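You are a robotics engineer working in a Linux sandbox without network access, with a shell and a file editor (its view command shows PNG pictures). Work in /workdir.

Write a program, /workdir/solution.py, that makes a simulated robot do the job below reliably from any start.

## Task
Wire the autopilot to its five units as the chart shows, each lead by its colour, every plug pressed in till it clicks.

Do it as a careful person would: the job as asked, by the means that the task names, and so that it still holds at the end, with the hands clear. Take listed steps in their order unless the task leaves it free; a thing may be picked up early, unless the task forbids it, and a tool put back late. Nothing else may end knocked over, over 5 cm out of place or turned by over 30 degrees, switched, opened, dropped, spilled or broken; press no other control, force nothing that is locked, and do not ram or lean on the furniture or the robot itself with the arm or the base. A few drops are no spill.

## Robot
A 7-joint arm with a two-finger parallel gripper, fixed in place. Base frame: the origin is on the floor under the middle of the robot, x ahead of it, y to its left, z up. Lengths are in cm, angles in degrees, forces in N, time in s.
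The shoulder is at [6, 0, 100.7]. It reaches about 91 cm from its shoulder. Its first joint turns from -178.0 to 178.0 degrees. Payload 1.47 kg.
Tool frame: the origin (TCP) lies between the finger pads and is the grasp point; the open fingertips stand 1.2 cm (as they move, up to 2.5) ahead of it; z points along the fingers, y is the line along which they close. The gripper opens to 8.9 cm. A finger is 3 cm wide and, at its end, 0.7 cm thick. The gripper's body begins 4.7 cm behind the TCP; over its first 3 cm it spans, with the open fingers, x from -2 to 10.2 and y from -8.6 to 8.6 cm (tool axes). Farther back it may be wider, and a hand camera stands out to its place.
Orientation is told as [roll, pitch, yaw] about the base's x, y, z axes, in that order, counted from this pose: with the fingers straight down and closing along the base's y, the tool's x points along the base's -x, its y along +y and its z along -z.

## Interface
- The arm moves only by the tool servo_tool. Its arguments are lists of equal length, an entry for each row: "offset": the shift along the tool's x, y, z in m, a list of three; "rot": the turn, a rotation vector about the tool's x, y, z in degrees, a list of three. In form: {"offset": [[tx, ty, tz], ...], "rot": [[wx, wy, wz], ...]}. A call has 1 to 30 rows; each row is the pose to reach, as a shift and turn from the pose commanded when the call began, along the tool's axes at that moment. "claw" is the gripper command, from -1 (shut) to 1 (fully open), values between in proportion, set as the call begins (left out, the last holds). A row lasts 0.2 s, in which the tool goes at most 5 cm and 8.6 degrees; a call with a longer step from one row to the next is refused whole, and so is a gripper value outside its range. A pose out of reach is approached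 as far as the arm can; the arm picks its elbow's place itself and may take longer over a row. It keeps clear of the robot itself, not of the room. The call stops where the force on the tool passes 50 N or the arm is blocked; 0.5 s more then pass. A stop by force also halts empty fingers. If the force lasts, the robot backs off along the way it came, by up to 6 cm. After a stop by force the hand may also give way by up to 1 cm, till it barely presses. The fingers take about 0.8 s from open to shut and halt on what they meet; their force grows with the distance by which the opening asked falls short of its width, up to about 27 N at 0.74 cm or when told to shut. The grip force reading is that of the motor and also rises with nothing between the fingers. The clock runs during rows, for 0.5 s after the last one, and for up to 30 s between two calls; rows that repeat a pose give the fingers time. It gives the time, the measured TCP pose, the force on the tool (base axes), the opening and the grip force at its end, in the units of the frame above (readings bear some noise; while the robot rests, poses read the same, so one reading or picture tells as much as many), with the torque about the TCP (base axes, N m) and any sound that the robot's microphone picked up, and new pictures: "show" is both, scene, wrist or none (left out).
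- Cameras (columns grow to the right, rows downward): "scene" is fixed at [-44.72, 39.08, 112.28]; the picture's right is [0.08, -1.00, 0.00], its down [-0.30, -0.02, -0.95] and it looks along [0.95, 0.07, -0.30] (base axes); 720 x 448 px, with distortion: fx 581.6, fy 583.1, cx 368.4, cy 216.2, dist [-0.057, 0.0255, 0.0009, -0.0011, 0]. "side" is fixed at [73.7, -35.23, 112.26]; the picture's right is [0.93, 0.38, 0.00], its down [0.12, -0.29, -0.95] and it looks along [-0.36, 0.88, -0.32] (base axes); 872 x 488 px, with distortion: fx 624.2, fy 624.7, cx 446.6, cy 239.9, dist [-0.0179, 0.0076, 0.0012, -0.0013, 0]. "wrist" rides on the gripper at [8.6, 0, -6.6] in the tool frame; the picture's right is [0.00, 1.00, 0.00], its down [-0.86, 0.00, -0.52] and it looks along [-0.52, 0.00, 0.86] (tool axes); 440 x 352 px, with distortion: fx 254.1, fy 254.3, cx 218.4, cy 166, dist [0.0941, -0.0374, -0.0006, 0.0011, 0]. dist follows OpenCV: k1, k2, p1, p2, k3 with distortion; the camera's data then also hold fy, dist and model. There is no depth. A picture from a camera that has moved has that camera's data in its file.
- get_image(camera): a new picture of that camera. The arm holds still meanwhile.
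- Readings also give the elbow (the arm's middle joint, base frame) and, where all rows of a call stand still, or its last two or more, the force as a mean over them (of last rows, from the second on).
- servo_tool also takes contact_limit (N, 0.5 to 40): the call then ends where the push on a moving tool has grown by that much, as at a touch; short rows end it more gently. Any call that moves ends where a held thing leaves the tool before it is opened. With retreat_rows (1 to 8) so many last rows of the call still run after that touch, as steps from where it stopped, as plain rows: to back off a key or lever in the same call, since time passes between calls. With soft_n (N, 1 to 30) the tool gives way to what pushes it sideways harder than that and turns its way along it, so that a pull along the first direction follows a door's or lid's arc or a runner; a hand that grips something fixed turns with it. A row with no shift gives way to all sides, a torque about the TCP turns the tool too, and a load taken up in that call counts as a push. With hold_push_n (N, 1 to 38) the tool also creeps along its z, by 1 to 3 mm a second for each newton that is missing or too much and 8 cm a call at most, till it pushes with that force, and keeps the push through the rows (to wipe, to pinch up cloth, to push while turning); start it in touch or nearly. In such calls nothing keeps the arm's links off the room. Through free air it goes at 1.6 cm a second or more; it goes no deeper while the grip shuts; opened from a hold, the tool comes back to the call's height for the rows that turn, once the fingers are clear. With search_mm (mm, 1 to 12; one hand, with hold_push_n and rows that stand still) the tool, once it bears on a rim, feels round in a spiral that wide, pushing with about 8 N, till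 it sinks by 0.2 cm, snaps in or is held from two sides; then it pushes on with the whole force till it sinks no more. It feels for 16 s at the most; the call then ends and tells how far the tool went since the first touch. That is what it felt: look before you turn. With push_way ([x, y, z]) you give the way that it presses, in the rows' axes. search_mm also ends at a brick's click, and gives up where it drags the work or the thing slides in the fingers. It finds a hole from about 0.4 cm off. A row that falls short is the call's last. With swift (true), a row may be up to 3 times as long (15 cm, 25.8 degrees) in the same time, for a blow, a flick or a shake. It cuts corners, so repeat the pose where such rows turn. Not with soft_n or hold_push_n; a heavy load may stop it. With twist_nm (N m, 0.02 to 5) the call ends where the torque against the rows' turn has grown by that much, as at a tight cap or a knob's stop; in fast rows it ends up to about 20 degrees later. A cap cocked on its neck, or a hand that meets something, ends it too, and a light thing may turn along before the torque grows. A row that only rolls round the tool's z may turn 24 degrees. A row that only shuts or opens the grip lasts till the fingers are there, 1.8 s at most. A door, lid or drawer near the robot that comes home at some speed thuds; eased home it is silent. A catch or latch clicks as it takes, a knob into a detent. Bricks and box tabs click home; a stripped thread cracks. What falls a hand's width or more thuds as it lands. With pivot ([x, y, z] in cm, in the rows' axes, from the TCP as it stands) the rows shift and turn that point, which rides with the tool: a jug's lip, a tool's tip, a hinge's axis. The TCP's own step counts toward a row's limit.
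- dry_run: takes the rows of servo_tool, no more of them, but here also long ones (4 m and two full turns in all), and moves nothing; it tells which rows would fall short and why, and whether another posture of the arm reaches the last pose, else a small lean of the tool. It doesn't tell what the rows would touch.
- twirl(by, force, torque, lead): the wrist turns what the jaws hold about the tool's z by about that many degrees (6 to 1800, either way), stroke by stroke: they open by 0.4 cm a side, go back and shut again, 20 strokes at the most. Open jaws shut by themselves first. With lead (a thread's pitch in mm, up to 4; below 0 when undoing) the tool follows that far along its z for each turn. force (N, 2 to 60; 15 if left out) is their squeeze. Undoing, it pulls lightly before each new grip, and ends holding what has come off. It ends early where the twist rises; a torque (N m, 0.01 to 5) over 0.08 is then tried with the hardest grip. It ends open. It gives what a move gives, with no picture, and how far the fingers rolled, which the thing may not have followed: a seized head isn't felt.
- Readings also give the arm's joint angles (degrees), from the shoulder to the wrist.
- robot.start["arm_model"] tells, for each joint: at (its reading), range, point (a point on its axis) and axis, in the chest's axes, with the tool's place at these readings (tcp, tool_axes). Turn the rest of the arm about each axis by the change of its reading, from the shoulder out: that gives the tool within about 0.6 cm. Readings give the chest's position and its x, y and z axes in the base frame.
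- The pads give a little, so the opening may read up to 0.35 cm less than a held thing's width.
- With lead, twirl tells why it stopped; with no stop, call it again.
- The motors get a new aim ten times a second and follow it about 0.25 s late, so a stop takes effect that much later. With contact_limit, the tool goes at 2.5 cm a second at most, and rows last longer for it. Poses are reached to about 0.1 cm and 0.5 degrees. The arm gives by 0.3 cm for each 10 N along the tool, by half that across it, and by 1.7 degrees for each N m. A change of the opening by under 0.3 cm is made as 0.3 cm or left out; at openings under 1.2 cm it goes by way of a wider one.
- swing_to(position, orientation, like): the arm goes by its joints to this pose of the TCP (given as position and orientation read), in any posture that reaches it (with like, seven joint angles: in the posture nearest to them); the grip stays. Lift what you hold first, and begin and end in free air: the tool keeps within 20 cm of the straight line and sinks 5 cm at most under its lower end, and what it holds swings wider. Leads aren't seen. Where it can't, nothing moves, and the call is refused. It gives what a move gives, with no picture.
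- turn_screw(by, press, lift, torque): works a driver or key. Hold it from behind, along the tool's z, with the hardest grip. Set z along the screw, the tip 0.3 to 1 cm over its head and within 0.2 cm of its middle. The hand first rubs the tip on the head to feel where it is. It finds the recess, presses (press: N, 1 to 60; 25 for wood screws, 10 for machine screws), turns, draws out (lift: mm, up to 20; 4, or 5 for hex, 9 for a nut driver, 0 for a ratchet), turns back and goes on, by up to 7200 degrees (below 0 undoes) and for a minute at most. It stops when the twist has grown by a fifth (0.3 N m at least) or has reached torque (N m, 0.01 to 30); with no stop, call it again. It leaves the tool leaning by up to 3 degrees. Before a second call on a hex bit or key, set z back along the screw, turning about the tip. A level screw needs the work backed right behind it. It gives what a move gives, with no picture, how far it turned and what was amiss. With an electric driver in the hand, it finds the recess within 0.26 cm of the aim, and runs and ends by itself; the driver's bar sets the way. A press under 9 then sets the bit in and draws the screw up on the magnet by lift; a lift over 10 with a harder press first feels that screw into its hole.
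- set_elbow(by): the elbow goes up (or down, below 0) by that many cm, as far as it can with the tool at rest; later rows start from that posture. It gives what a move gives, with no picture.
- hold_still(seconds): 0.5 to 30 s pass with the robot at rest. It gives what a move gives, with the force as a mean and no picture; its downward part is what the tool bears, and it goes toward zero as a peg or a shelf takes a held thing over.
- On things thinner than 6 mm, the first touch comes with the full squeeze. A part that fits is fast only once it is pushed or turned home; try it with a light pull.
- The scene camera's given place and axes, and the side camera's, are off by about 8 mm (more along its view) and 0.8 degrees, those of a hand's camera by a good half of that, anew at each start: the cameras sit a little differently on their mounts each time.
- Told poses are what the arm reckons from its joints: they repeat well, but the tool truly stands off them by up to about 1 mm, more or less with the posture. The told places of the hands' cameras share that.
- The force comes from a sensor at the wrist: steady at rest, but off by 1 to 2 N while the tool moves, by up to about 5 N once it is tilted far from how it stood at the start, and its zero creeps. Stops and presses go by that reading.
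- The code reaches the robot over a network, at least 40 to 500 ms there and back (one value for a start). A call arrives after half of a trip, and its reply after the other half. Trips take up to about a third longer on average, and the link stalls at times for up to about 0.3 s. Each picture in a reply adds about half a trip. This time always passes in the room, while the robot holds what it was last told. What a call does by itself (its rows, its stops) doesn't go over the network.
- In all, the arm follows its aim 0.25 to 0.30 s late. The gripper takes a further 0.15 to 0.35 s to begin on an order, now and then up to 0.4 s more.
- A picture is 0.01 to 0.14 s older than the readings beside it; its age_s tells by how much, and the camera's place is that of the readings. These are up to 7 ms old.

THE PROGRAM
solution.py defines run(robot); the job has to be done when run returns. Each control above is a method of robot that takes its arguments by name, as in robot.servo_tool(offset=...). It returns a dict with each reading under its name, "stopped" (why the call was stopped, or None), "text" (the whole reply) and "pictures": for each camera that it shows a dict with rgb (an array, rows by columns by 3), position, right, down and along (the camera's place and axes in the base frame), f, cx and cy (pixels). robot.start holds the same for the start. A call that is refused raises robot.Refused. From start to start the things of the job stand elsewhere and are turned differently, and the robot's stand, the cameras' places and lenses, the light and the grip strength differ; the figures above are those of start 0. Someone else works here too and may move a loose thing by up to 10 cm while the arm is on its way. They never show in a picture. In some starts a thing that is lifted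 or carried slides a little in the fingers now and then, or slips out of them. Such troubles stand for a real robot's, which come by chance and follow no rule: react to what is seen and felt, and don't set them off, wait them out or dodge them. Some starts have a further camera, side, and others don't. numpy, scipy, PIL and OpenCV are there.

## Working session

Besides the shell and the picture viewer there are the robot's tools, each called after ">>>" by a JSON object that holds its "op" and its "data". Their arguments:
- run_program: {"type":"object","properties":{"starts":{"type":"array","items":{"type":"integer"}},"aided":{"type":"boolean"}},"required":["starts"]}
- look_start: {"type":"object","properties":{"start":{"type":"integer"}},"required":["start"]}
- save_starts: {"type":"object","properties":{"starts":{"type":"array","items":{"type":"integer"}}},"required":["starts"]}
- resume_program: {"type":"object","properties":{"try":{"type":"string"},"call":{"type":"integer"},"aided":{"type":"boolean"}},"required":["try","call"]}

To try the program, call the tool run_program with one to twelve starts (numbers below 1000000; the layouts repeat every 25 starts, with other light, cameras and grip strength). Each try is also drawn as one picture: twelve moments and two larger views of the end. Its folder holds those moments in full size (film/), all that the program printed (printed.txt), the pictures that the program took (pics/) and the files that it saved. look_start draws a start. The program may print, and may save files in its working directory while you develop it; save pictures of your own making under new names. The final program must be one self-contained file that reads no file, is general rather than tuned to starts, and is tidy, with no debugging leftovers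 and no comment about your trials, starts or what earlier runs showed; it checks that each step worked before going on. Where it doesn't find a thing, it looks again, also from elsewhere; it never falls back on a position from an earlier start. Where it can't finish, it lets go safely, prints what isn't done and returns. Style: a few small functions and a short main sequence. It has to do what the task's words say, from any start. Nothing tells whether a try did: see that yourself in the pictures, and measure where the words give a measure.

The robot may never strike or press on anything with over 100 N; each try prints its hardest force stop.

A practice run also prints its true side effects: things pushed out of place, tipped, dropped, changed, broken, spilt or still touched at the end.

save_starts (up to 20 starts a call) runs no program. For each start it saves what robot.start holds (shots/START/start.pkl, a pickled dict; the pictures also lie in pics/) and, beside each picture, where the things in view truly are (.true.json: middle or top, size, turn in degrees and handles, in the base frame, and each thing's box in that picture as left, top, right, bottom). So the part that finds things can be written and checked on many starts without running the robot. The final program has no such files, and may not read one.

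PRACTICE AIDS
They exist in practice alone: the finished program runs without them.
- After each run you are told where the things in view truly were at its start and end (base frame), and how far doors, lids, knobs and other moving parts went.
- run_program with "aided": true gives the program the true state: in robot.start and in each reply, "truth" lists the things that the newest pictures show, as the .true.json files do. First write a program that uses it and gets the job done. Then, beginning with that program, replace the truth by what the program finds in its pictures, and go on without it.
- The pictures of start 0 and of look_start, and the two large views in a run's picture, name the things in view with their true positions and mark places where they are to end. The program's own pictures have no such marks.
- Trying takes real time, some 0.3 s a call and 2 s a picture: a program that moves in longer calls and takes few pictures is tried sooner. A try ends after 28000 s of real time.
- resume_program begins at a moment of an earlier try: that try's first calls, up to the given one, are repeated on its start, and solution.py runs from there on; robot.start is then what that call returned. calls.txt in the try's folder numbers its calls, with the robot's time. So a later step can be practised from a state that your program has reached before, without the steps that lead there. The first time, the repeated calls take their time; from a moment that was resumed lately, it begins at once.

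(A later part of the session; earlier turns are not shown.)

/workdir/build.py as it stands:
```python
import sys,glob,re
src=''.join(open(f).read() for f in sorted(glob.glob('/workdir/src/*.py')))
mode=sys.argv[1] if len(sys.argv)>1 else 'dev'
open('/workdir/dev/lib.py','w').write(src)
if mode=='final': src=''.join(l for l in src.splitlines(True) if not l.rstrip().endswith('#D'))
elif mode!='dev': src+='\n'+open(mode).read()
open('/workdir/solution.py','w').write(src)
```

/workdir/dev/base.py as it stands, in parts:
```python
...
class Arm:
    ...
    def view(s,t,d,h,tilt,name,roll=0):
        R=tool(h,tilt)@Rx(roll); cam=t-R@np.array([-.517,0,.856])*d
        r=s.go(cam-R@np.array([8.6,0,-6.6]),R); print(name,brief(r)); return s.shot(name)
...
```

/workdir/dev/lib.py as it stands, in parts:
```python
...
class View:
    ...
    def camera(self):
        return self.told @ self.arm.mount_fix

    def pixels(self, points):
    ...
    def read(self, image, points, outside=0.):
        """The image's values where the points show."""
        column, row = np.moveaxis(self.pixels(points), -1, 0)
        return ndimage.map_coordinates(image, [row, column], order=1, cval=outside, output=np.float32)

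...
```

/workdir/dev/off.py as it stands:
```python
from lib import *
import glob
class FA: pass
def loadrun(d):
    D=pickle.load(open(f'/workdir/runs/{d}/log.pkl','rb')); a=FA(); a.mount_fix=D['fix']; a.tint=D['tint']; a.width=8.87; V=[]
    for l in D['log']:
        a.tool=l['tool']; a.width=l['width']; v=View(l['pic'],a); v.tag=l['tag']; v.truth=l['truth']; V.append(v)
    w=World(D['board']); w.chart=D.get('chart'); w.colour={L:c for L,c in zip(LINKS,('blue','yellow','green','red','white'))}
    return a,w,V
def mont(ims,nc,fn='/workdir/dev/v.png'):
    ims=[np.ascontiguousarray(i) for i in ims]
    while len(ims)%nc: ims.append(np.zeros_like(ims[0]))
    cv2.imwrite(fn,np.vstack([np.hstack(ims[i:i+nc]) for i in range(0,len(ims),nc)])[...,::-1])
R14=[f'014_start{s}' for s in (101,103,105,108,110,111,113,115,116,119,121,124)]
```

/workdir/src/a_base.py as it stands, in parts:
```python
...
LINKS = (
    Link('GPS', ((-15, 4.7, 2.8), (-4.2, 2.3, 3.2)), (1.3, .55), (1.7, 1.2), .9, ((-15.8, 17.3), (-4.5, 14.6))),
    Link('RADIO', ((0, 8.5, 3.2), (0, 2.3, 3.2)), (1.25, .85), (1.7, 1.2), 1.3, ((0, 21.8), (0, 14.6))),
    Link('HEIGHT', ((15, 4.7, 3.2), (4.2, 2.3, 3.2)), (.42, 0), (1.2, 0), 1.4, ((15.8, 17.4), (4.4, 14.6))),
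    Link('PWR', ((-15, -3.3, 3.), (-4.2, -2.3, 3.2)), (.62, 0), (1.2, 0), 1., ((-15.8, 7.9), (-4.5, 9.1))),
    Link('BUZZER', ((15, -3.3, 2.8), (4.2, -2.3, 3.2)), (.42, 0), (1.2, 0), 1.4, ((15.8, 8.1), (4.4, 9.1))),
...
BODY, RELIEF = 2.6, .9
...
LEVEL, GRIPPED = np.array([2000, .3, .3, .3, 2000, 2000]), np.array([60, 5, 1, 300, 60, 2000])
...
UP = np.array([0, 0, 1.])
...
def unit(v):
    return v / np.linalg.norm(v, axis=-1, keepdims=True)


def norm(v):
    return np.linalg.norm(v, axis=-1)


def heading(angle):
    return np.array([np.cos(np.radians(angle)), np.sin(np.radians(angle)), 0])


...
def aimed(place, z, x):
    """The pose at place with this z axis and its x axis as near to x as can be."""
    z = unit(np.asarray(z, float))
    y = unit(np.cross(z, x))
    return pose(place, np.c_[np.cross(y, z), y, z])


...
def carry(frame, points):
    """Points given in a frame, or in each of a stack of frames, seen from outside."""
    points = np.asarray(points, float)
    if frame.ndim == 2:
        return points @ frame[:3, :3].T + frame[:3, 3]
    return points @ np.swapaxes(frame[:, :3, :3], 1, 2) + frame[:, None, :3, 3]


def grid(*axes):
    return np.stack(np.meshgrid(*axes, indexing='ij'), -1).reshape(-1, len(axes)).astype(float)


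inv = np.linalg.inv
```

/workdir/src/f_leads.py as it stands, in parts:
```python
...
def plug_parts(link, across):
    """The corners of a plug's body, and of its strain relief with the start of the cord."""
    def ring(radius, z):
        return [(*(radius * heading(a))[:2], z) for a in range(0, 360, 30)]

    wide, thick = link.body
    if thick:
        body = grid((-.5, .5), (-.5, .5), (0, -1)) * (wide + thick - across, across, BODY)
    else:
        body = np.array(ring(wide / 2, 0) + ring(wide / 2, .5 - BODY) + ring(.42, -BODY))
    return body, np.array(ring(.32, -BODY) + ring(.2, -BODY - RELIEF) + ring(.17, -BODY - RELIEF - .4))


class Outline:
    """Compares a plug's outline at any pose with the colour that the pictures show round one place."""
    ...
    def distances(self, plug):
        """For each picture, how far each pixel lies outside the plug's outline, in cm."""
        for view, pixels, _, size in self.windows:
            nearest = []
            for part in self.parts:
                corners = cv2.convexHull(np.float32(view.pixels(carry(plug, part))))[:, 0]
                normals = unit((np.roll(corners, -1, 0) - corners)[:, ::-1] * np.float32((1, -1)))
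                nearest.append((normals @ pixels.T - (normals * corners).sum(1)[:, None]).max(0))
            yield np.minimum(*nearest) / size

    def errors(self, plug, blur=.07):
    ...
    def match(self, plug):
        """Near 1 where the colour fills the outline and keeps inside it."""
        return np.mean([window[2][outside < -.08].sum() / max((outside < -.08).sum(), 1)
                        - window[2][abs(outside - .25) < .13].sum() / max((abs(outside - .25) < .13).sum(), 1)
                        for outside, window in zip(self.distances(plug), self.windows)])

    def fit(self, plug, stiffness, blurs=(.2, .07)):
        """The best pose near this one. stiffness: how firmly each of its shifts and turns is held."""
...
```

View /workdir/dev/v.png

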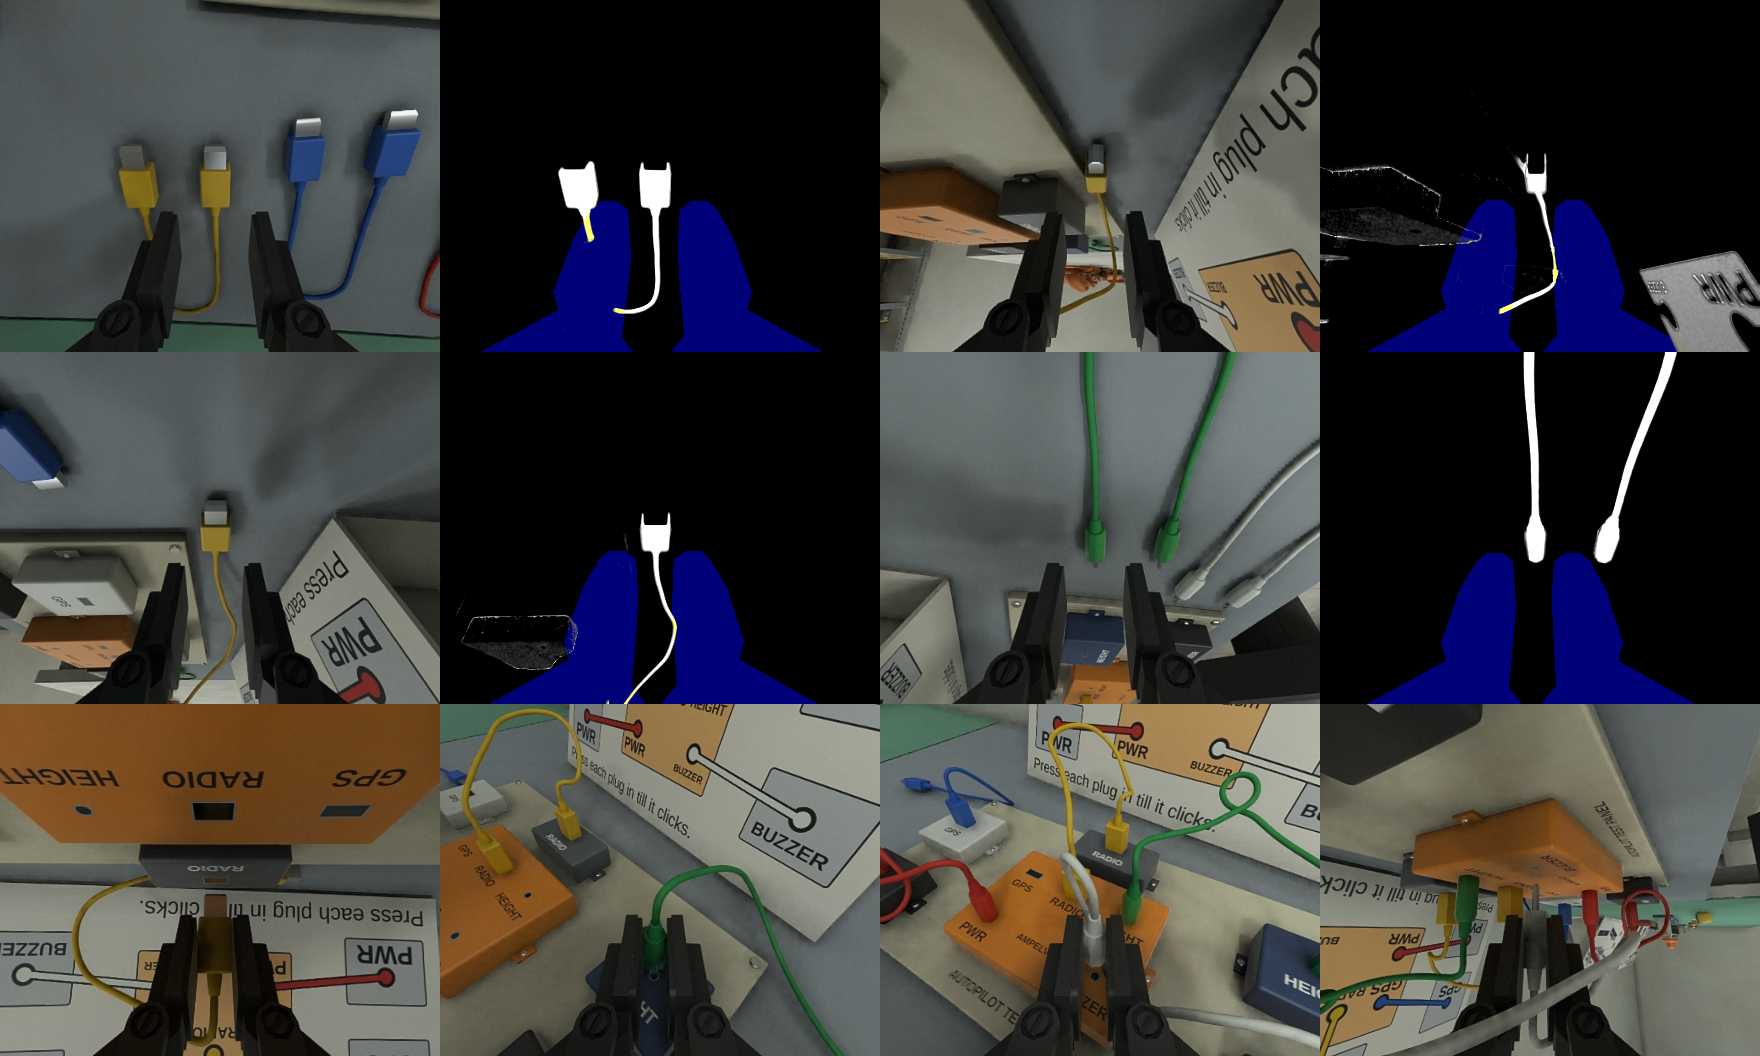

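```bash
cd /workdir && grep -A2 "^blue 1" runs/015_start113/printed.txt | grep -E "^   g" | cut -c1-150 | head -5; python3 - <<'E'
s=open('src/f_leads.py').read()
s=s.replace('''"""The corners of a plug's body, and of its strain relief with the start of the cord."""''','''"""The corners of a plug's body, of its strain relief with the start of the cord, and of its pin."""''')
s=s.replace('''        body = grid((-.5, .5), (-.5, .5), (0, -1)) * (wide + thick - across, across, BODY)
''','''        body = grid((-.5, .5), (-.5, .5), (0, -1)) * (wide + thick - across, across, BODY)
        pin = grid((-.5, .5), (-.5, .5), (0, 1)) * (*np.roll(link.hole, int(across == wide)) - .08, link.pin)
''')
s=s.replace('''ring(.42, -BODY))
''','''ring(.42, -BODY))
        pin = np.array(ring(link.hole[0] / 2 - .03, 0) + ring(link.hole[0] / 2 - .03, link.pin))
''')
s=s.replace("ring(.17, -BODY - RELIEF - .4))","ring(.17, -BODY - RELIEF - .4)), pin")
s=s.replace("            yield np.minimum(*nearest) / size\n","""            outside = np.minimum(*nearest[:2])
            pin_in_front = (view.camera[:3, 3] - plug[:3, 3]) @ plug[:3, 2] > 0
            yield (np.maximum(outside, -nearest[2]) if pin_in_front else outside) / size
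""")
open('src/f_leads.py','w').write(s)
E
python3 build.py; cd dev; cat > t4.py <<'E'
from off import *
a,w,V=loadrun('015_start113')
ims=[]; seen=set()
for v in [v for v in V if v.tag=='ready']:
    T=[t for t in v.truth if t['name'].endswith('plug')]
    t=min(T,key=lambda t:norm(np.array(t['centre'])-carry(v.tool,(0,0,6.5))))
    if t['tilt']!=90: continue
    c=t['name'][:-5]; L=[l for l in LINKS if w.colour[l]==c][0]; d=heading(t['yaw']+90)
    P=aimed(np.array(t['centre'])+d*(BODY-L.pin)/2,d,UP); ang=np.degrees(np.arcsin(unit(v.camera[:3,3]-P[:3,3])@d))
    if (c,round(ang/25)) in seen: continue
    seen.add((c,round(ang/25)))
    u=v.pixels(carry(P,-UP*1.5)).astype(int); k=4; im=cv2.resize(v.rgb[u[1]-50:u[1]+50,u[0]-35:u[0]+35],None,fx=k,fy=k,interpolation=cv2.INTER_CUBIC)
    im=np.clip(im*1.4,0,255).astype(np.uint8)
    for part in plug_parts(L,L.body[0]):
        h=cv2.convexHull(np.float32((v.pixels(carry(P,part))-u+(35,50)+.5)*k)); cv2.polylines(im,[h.astype(np.int32)],True,(255,0,255),1)
    o=Outline([v],c,L,carry(P,-UP*1.3)); f=o.fit(P,LEVEL); e=(inv(P)@f)[:3,3]
    cv2.putText(im,f'{ang:.0f} {e[1]:.2f} {e[2]:.2f} {o.match(f):.2f}',(3,18),0,.6,(255,255,0),2); ims.append(im)
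mont(ims[:12],6)
E
python3 t4.py
```

```text
   grip 1.87 [ 0.03  0.02 -0.02] true[ 0.19 -0.03  0.56] tilt 87 vs 90
   grip 1.97 [ 0.03 -0.02 -0.01] true[0.19 0.01 0.08] tilt 90 vs 90
   grip 1.97 [-0.02  0.02  0.04] true[ 0.19 -0.    0.08] tilt 90 vs 90
   grip 1.99 [ 0.03 -0.01 -0.05] true[ 0.19 -0.01  0.24] tilt 90 vs 90
   grip 1.99 [ 0.06  0.06 -0.01] true[0.19 0.01 0.26] tilt 90 vs 90
```

View /workdir/dev/v.png

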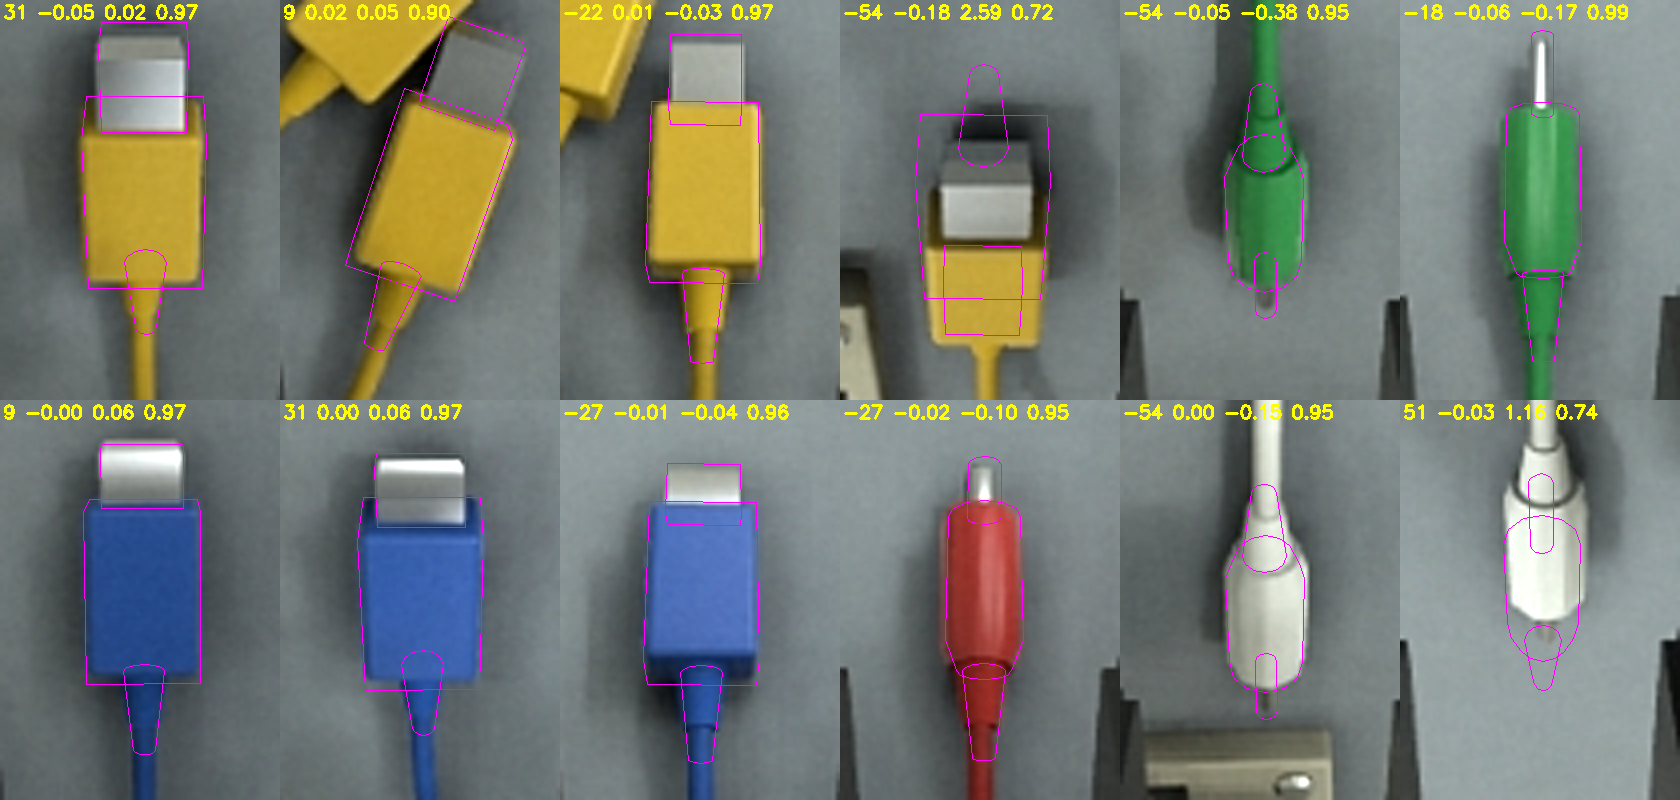

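```bash
cd /workdir; wc -l src/*.py; cat build.py; cat src/a_base.py src/b_kin.py src/c_world.py
```

```text
  107 src/a_base.py
  118 src/b_kin.py
   95 src/c_world.py
  104 src/d_arm.py
  200 src/e_see.py
  150 src/f_leads.py
  226 src/g_plan.py
  209 src/h_act.py
 1209 total
import sys,glob,re
src=''.join(open(f).read() for f in sorted(glob.glob('/workdir/src/*.py')))
mode=sys.argv[1] if len(sys.argv)>1 else 'dev'
open('/workdir/dev/lib.py','w').write(src)
if mode=='final': src=''.join(l for l in src.splitlines(True) if not l.rstrip().endswith('#D'))
elif mode!='dev': src+='\n'+open(mode).read()
open('/workdir/solution.py','w').write(src)
"""Wires the autopilot to its five units: looks, picks up each plug and presses it in till it clicks.

Lengths are in cm and angles in degrees. Poses are 4 x 4 matrices in the base frame.
The board's frame lies on the table under the autopilot, x to the right, y away from the robot.
A plug's frame lies in its front face, z along the pin, y along the wide side.
"""
from collections import namedtuple
from functools import cached_property
from itertools import product

import cv2
import numpy as np
from scipy import ndimage
from scipy.optimize import least_squares, linear_sum_assignment
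from scipy.spatial import cKDTree
from scipy.spatial.transform import Rotation
from scipy.special import ndtr
import pickle, time  #D
np.set_printoptions(precision=2, suppress=True, linewidth=200)  #D
LOG = []  #D

# ---------------------------------------------------------------- the parts

# sockets: the unit's and the autopilot's; hole and body: width, and thickness or 0 if round;
# line: the ends of the lead's line on the chart.
Link = namedtuple('Link', 'name sockets hole body pin line')
LINKS = (
    Link('GPS', ((-15, 4.7, 2.8), (-4.2, 2.3, 3.2)), (1.3, .55), (1.7, 1.2), .9, ((-15.8, 17.3), (-4.5, 14.6))),
    Link('RADIO', ((0, 8.5, 3.2), (0, 2.3, 3.2)), (1.25, .85), (1.7, 1.2), 1.3, ((0, 21.8), (0, 14.6))),
    Link('HEIGHT', ((15, 4.7, 3.2), (4.2, 2.3, 3.2)), (.42, 0), (1.2, 0), 1.4, ((15.8, 17.4), (4.4, 14.6))),
    Link('PWR', ((-15, -3.3, 3.), (-4.2, -2.3, 3.2)), (.62, 0), (1.2, 0), 1., ((-15.8, 7.9), (-4.5, 9.1))),
    Link('BUZZER', ((15, -3.3, 2.8), (4.2, -2.3, 3.2)), (.42, 0), (1.2, 0), 1.4, ((15.8, 8.1), (4.4, 9.1))),
)
# The plate, the autopilot and the units: x from, x to, y from, y to, height.
CASES = ((-19.2, 19.2, -7, 11.8, .6), (-6.3, 6.3, -4.5, 4.6, 3.2), (-3.7, 3.7, 6.2, 10, 3.2),
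         (-17.8, -12.2, 1.4, 7.2, 2.8), (12.2, 17.8, 1.9, 6.8, 3.2),
         (-17.8, -12.2, -5.8, -1.2, 3.), (12.2, 17.8, -5.8, -1.4, 2.8))
BODY, RELIEF = 2.6, .9
CHART_WIDTH, CHART_HEIGHT, CHART_LEAN = 42, 30.5, 18
BENCH_HEIGHT = 73
REGION = 22  # half the width of what one survey takes in
FACE_CLEAR = .12  # how far the pads stay behind a plug's face
APPROACH, HOVER = 4, .9  # the last straight way to a plug, and of a pin to its socket
RELEASE = 1.3  # how far the jaws open to let go
TETHER = 20  # how far apart a lead's strain reliefs may get
STANDING = -.75  # a plug whose pin points down more steeply than this stands
# How firmly a fit holds a plug's three shifts and three turns: one that lies level, one between the fingers.
LEVEL, GRIPPED = np.array([2000, .3, .3, .3, 2000, 2000]), np.array([60, 5, 1, 300, 60, 2000])
# Shares of red, green and blue, with the plate's beige taken as grey.
CHROMA = {'red': (.57, .21, .22), 'yellow': (.455, .395, .15), 'green': (.21, .475, .315),
          'blue': (.17, .275, .555), 'white': (.31, .325, .365), 'paper orange': (.43, .335, .235)}
COLOURS = ('red', 'yellow', 'green', 'blue', 'white')
UP = np.array([0, 0, 1.])


class Trouble(Exception):
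    """A step did not work."""


# ---------------------------------------------------------------- poses

def unit(v):
    return v / np.linalg.norm(v, axis=-1, keepdims=True)


def norm(v):
    return np.linalg.norm(v, axis=-1)


def heading(angle):
    return np.array([np.cos(np.radians(angle)), np.sin(np.radians(angle)), 0])


def pose(place=(0, 0, 0), axes=np.eye(3)):
    out = np.eye(4)
    out[:3, :3], out[:3, 3] = axes, place
    return out


def turn(x=0, y=0, z=0):
    return pose(axes=Rotation.from_rotvec([x, y, z], degrees=True).as_matrix())


def aimed(place, z, x):
    """The pose at place with this z axis and its x axis as near to x as can be."""
    z = unit(np.asarray(z, float))
    y = unit(np.cross(z, x))
    return pose(place, np.c_[np.cross(y, z), y, z])


def raised(frame, height):
    return pose(UP * height) @ frame


def carry(frame, points):
    """Points given in a frame, or in each of a stack of frames, seen from outside."""
    points = np.asarray(points, float)
    if frame.ndim == 2:
        return points @ frame[:3, :3].T + frame[:3, 3]
    return points @ np.swapaxes(frame[:, :3, :3], 1, 2) + frame[:, None, :3, 3]


def grid(*axes):
    return np.stack(np.meshgrid(*axes, indexing='ij'), -1).reshape(-1, len(axes)).astype(float)


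inv = np.linalg.inv


# ---------------------------------------------------------------- the arm's build

SHOULDER, MAST = np.array([6, 0, 100.7]), np.array([-10, 17.])
UPPER, FORE, HAND = np.array([5.25, 0, 29.3]), np.array([-7.75, 0, 34.25]), np.array([-7.6, 0, 24.7])
LOW, HIGH = np.array([-175, -116, -175, -3, -175, -95, -175]), np.array([175, 118, 175, 181, 175, 178, 175])
JOINT_WEIGHT = np.array([.6, 1.5, .6, 1.5, .7, 1, .5])
DOWN = turn(y=180)
MOUNT = aimed((8.6, 0, -6.6), (-.517, 0, .856), (0, 1, 0))
TIP, WIDE = 2.5, 8.87
# The hand's bulk behind the fingers, as balls: x, y, z, radius.
BULK = np.array([(0, y, z, r) for y in (-2.4, 0, 2.4) for z, r in ((-7.5, 2.9), (-10.5, 3.5), (-13.5, 3.7))]
                + [(-4.2, y, z, 1.9) for y in (-1.5, 1.5) for z in (-9.2, -11.3)]
                + [(9.1, 0, -8.5, 2.1), (6.3, 0, -10.8, 1.2), (0, 0, -18, 5), (0, 0, -24, 6)])
# One finger with its levers, y counted from the pad.
FINGER = np.array([(x, y, z, 0) for x in (-1.5, -.5, .5, 1.5) for y in (0, .7) for z in (TIP, 1.7, .8, -.4, -1.7)]
                  + [(x, 1.25, z, 0) for x in (-.85, .85) for z in (1.5, .3, -.9)]
                  + [(0, .8, -2.3, 1.4), (0, 2.3, -3.4, 1.5), (0, 3.6, -4.3, 1.6), (0, 3.2, -6.3, 1.6)])


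def finger(width, side):
    return (FINGER + [0, width / 2, -1.3 * excess((width - 2) / (WIDE - 2)), 0]) * [1, side, 1, 1]


def hand_balls(width):
    return np.vstack([finger(width, 1), finger(width, -1), BULK])


def spin(angles, axis):
    return Rotation.from_rotvec(np.outer(angles, np.eye(3)[axis])).as_matrix()


def forward(postures):
    """The tool's poses, the elbows and the wrists of a stack of postures."""
    q = np.radians(np.atleast_2d(postures)).T
    upper = spin(q[0], 2) @ spin(q[1], 1) @ spin(q[2], 2)
    fore = upper @ spin(q[3], 1)
    hand = fore @ spin(q[4], 2) @ spin(q[5], 1)
    elbow = SHOULDER + upper @ UPPER
    wrist = elbow + fore @ FORE
    tools = np.tile(np.eye(4), (len(hand), 1, 1))
    tools[:, :3, :3], tools[:, :3, 3] = hand @ spin(q[6] + np.pi, 2), wrist + hand @ HAND
    return tools, elbow, wrist


def inverse(tool):
    """The postures that reach a pose, found in closed form for each angle of the last joint."""
    q7 = np.radians(np.arange(-170, 170.1, 2.5))
    hand = tool[:3, :3] @ spin(-q7 - np.pi, 2)
    reach = tool[:3, 3] - hand @ HAND - SHOULDER
    bend = (norm(reach) ** 2 - UPPER @ UPPER - FORE @ FORE) / (2 * norm(UPPER) * norm(FORE))
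    q7, hand, reach, bend = (v[abs(bend) < 1] for v in (q7, hand, reach, bend))
    if not len(q7):
        return np.zeros((0, 7))
    q4 = np.arccos(bend) + np.arctan2(UPPER[0], UPPER[2]) - np.arctan2(FORE[0], FORE[2])
    elbow = spin(q4, 1)
    w, w0 = unit(reach), unit(UPPER + elbow @ FORE)
    n0 = np.cross([0, 1., 0], w0)
    along = (hand[:, :, 1] * w).sum(1)
    across = hand[:, :, 1] - along[:, None] * w + 1e-9
    cos = -(elbow[:, :, 2] * w0).sum(1) * along / ((elbow[:, :, 2] * n0).sum(1) * norm(across))
    sin = np.sqrt(np.maximum(1 - cos ** 2, 0))
    found = []
    for swivel, flip in product((1, -1), (1, -1)):
        n = cos[:, None] * unit(across) + swivel * sin[:, None] * np.cross(w, unit(across))
        upper = np.stack([n, np.cross(w, n), w], -1) @ np.stack([n0, np.cross(w0, n0), w0], -2)
        rest = np.swapaxes(upper @ elbow, 1, 2) @ hand
        found.append(np.c_[np.arctan2(flip * upper[:, 1, 2], flip * upper[:, 0, 2]),
                           flip * np.arccos(np.clip(upper[:, 2, 2], -1, 1)),
                           np.arctan2(flip * upper[:, 2, 1], -flip * upper[:, 2, 0]), q4,
                           np.arctan2(-rest[:, 0, 1], rest[:, 1, 1]),
                           np.arctan2(-rest[:, 2, 0], rest[:, 2, 2]), q7][abs(cos) < 1])
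    found = np.degrees(np.vstack(found))
    return found[((found > LOW + 4) & (found < HIGH - 4)).all(1)]


def excess(value):
    return np.maximum(value, 0) ** 2


def strain(postures):
    """How awkward postures are: near the mast, the robot's own body or a joint's end, or with a low elbow."""
    q = np.atleast_2d(postures)
    _, elbow, wrist = forward(q)
    upper_end = SHOULDER + spin(np.radians(q[:, 0]), 2) @ spin(np.radians(q[:, 1]), 1) @ UP * UPPER[2]
    mast = np.min([norm(p[:, :2] - MAST) for p in (upper_end, elbow, (elbow + wrist) / 2, wrist)], 0)
    return (.3 * excess(17 - mast) + .03 * excess(116 - elbow[:, 2]) + .1 * excess(88 - wrist[:, 2])
            + .03 * excess(q[:, 3] - 150) + .02 * excess(38 - q[:, 3]) + .004 * excess(15 - abs(q[:, 5]))
            + .01 * excess(abs(q[:, [0, 4, 6]]) - [140, 150, 155]).sum(1) + .001 * excess(abs(q[:, 2]) - 55)
            + .02 * excess(-70 - q[:, 5]) + .02 * excess(q[:, 5] - 140) + .0005 * excess(abs(q[:, 4]) - 80))


def lean_and_twist(tool):
    """A pose's turn, split into the lean of the fingers and the heading of the camera's side."""
    z = tool[:3, 2]
    axis = np.cross(z, UP) + 1e-12
    lean = unit(axis) * np.arctan2(norm(axis), -z[2])
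    x = Rotation.from_rotvec(-lean).as_matrix() @ tool[:3, 0]
    return lean, np.degrees(np.arctan2(x[1], x[0]))


def between(first, last, long_way=False):
    """Closely spaced poses from one pose to another, twisting the short or the long way round."""
    (lean0, twist0), (lean1, twist1) = lean_and_twist(first), lean_and_twist(last)
    twist = (twist1 - twist0 + 180) % 360 - 180
    twist -= 360 * np.sign(twist) * long_way
    shift = last[:3, 3] - first[:3, 3]
    steps = int(max(norm(shift) / 2.5, np.hypot(np.degrees(norm(lean1 - lean0)), twist) / 7.5)) + 1
    return [pose(first[:3, 3] + f * shift, Rotation.from_rotvec(lean0 + f * (lean1 - lean0)).as_matrix())
            @ turn(z=twist0 + f * twist - 180) @ DOWN for f in np.arange(1, steps + 1) / steps]


def through(stops, long_way=False):
    """Closely spaced poses through several stops; the largest twist may go the long way round."""
    legs = list(zip(stops, stops[1:]))
    main = np.argmax([abs((lean_and_twist(a)[1] - lean_and_twist(b)[1] + 180) % 360 - 180) for a, b in legs])
    return [tool for index, leg in enumerate(legs) for tool in between(*leg, long_way and index == main)]


# ---------------------------------------------------------------- what is known of the room

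class World:
    """The board, the chart, the seated plugs and the leads, as last seen."""

    def __init__(self, board):
        self.board, self.chart = board, None
        self.front = np.degrees(np.arctan2(-board[1, 1], -board[0, 1]))
        self.colour = {}
        self.seated = set()
        self.leads = {link: np.zeros((0, 3)) for link in LINKS}
        self.loose = {link: [] for link in LINKS}
        self.expected = {}

    def socket(self, link, end):
        return carry(self.board, link.sockets[end])

    def height(self, points):
        return points[..., 2] - self.board[2, 3]

    def solids(self):
        """Boxes, each as the pose of its middle and its half sizes."""
        boxes = [(self.board @ pose(((x0 + x1) / 2, (y0 + y1) / 2, 0)), ((x1 - x0) / 2, (y1 - y0) / 2, top))
                 for x0, x1, y0, y1, top in CASES]
        boxes += [(self.board @ pose(link.sockets[end]), (link.body[0] / 2, .6, BODY + RELIEF))
                  for link, end in self.seated]
        if self.chart is None:
            return boxes + [(self.board @ pose((0, 36, 0)), (40, 20, CHART_HEIGHT))]
        return boxes + [(self.chart @ pose((0, 8, CHART_HEIGHT / 2)), (CHART_WIDTH / 2, 8, CHART_HEIGHT / 2))]

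    def gap(self, points):
        """The distance from points to the nearest solid thing on the table."""
        gaps = []
        for frame, half in self.solids():
            out = abs(carry(inv(frame), points)) - half
            gaps.append(norm(np.maximum(out, 0)) + np.minimum(out.max(-1), 0))
        return np.min(gaps, 0)

    def hand_room(self, tools, width):
        """The least room round the hand at each pose, short of the margin that its bulk needs."""
        balls = hand_balls(width)
        points = carry(np.reshape(tools, (-1, 4, 4)), balls[:, :3])
        return (np.minimum(self.gap(points), self.height(points)) - balls[:, 3] - .5 * (balls[:, 3] > 0)).min(1)

    def arm_room(self, postures):
        """The least room round the forearm in each posture."""
        _, elbow, wrist = forward(postures)
        points = np.stack([elbow + f * (wrist - elbow) for f in (.3, .65, 1)], 1)
        return np.minimum(self.gap(points), self.height(points)).min(1) - 8

    def ease(self, tool):
        """The strain of the best posture for a pose."""
        options = inverse(tool)
        return (strain(options) + excess(1 - self.arm_room(options))).min() if len(options) else np.inf

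    def cords(self, but=None):
        return np.vstack([points for link, points in self.leads.items() if link is not but])

    def lofty(self, postures, floor):
        """Whether each posture is clear of everything, with the whole hand this high over the table."""
        tools, balls = forward(postures)[0], hand_balls(WIDE)[::3]
        low = (self.height(carry(tools, balls[:, :3])) - balls[:, 3]).min(1)
        return (low > floor) & (self.hand_room(tools, WIDE) > min(floor, 2)) & (self.arm_room(postures) > 1)


def postures_along(world, tools, start=None):
    """The easiest run of postures through the poses and its cost, or None."""
    last, cost, trail = None if start is None else start[None], np.zeros(1), []
    for tool in tools:
        options = inverse(tool)
        if not len(options):
            return None
        load = strain(options) + excess(1 - world.arm_room(options))
        keep = load < load.min() + 25
        options, load = options[keep], load[keep]
        if last is None:
            links, cost = np.zeros(len(options), int), load
        else:
            steps = .006 * (((options[:, None] - last) * JOINT_WEIGHT) ** 2).sum(2) + cost
            links, cost = steps.argmin(1), steps.min(1) + .2 * load
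        trail.append((options, links))
        last = options
    cost += load
    run, index = [], cost.argmin()
    for options, links in trail[::-1]:
        run.insert(0, options[index])
        index = links[index]
    run = np.array(run if start is None else [start] + run)
    places = forward(run)[0][:, :3, 3]
    stray = norm(forward((run[1:] + run[:-1]) / 2)[0][:, :3, 3] - (places[1:] + places[:-1]) / 2)
    if stray.max() > 2 or world.arm_room(run).min() < -1:
        return None
    return run[-len(tools):], cost.min()
```

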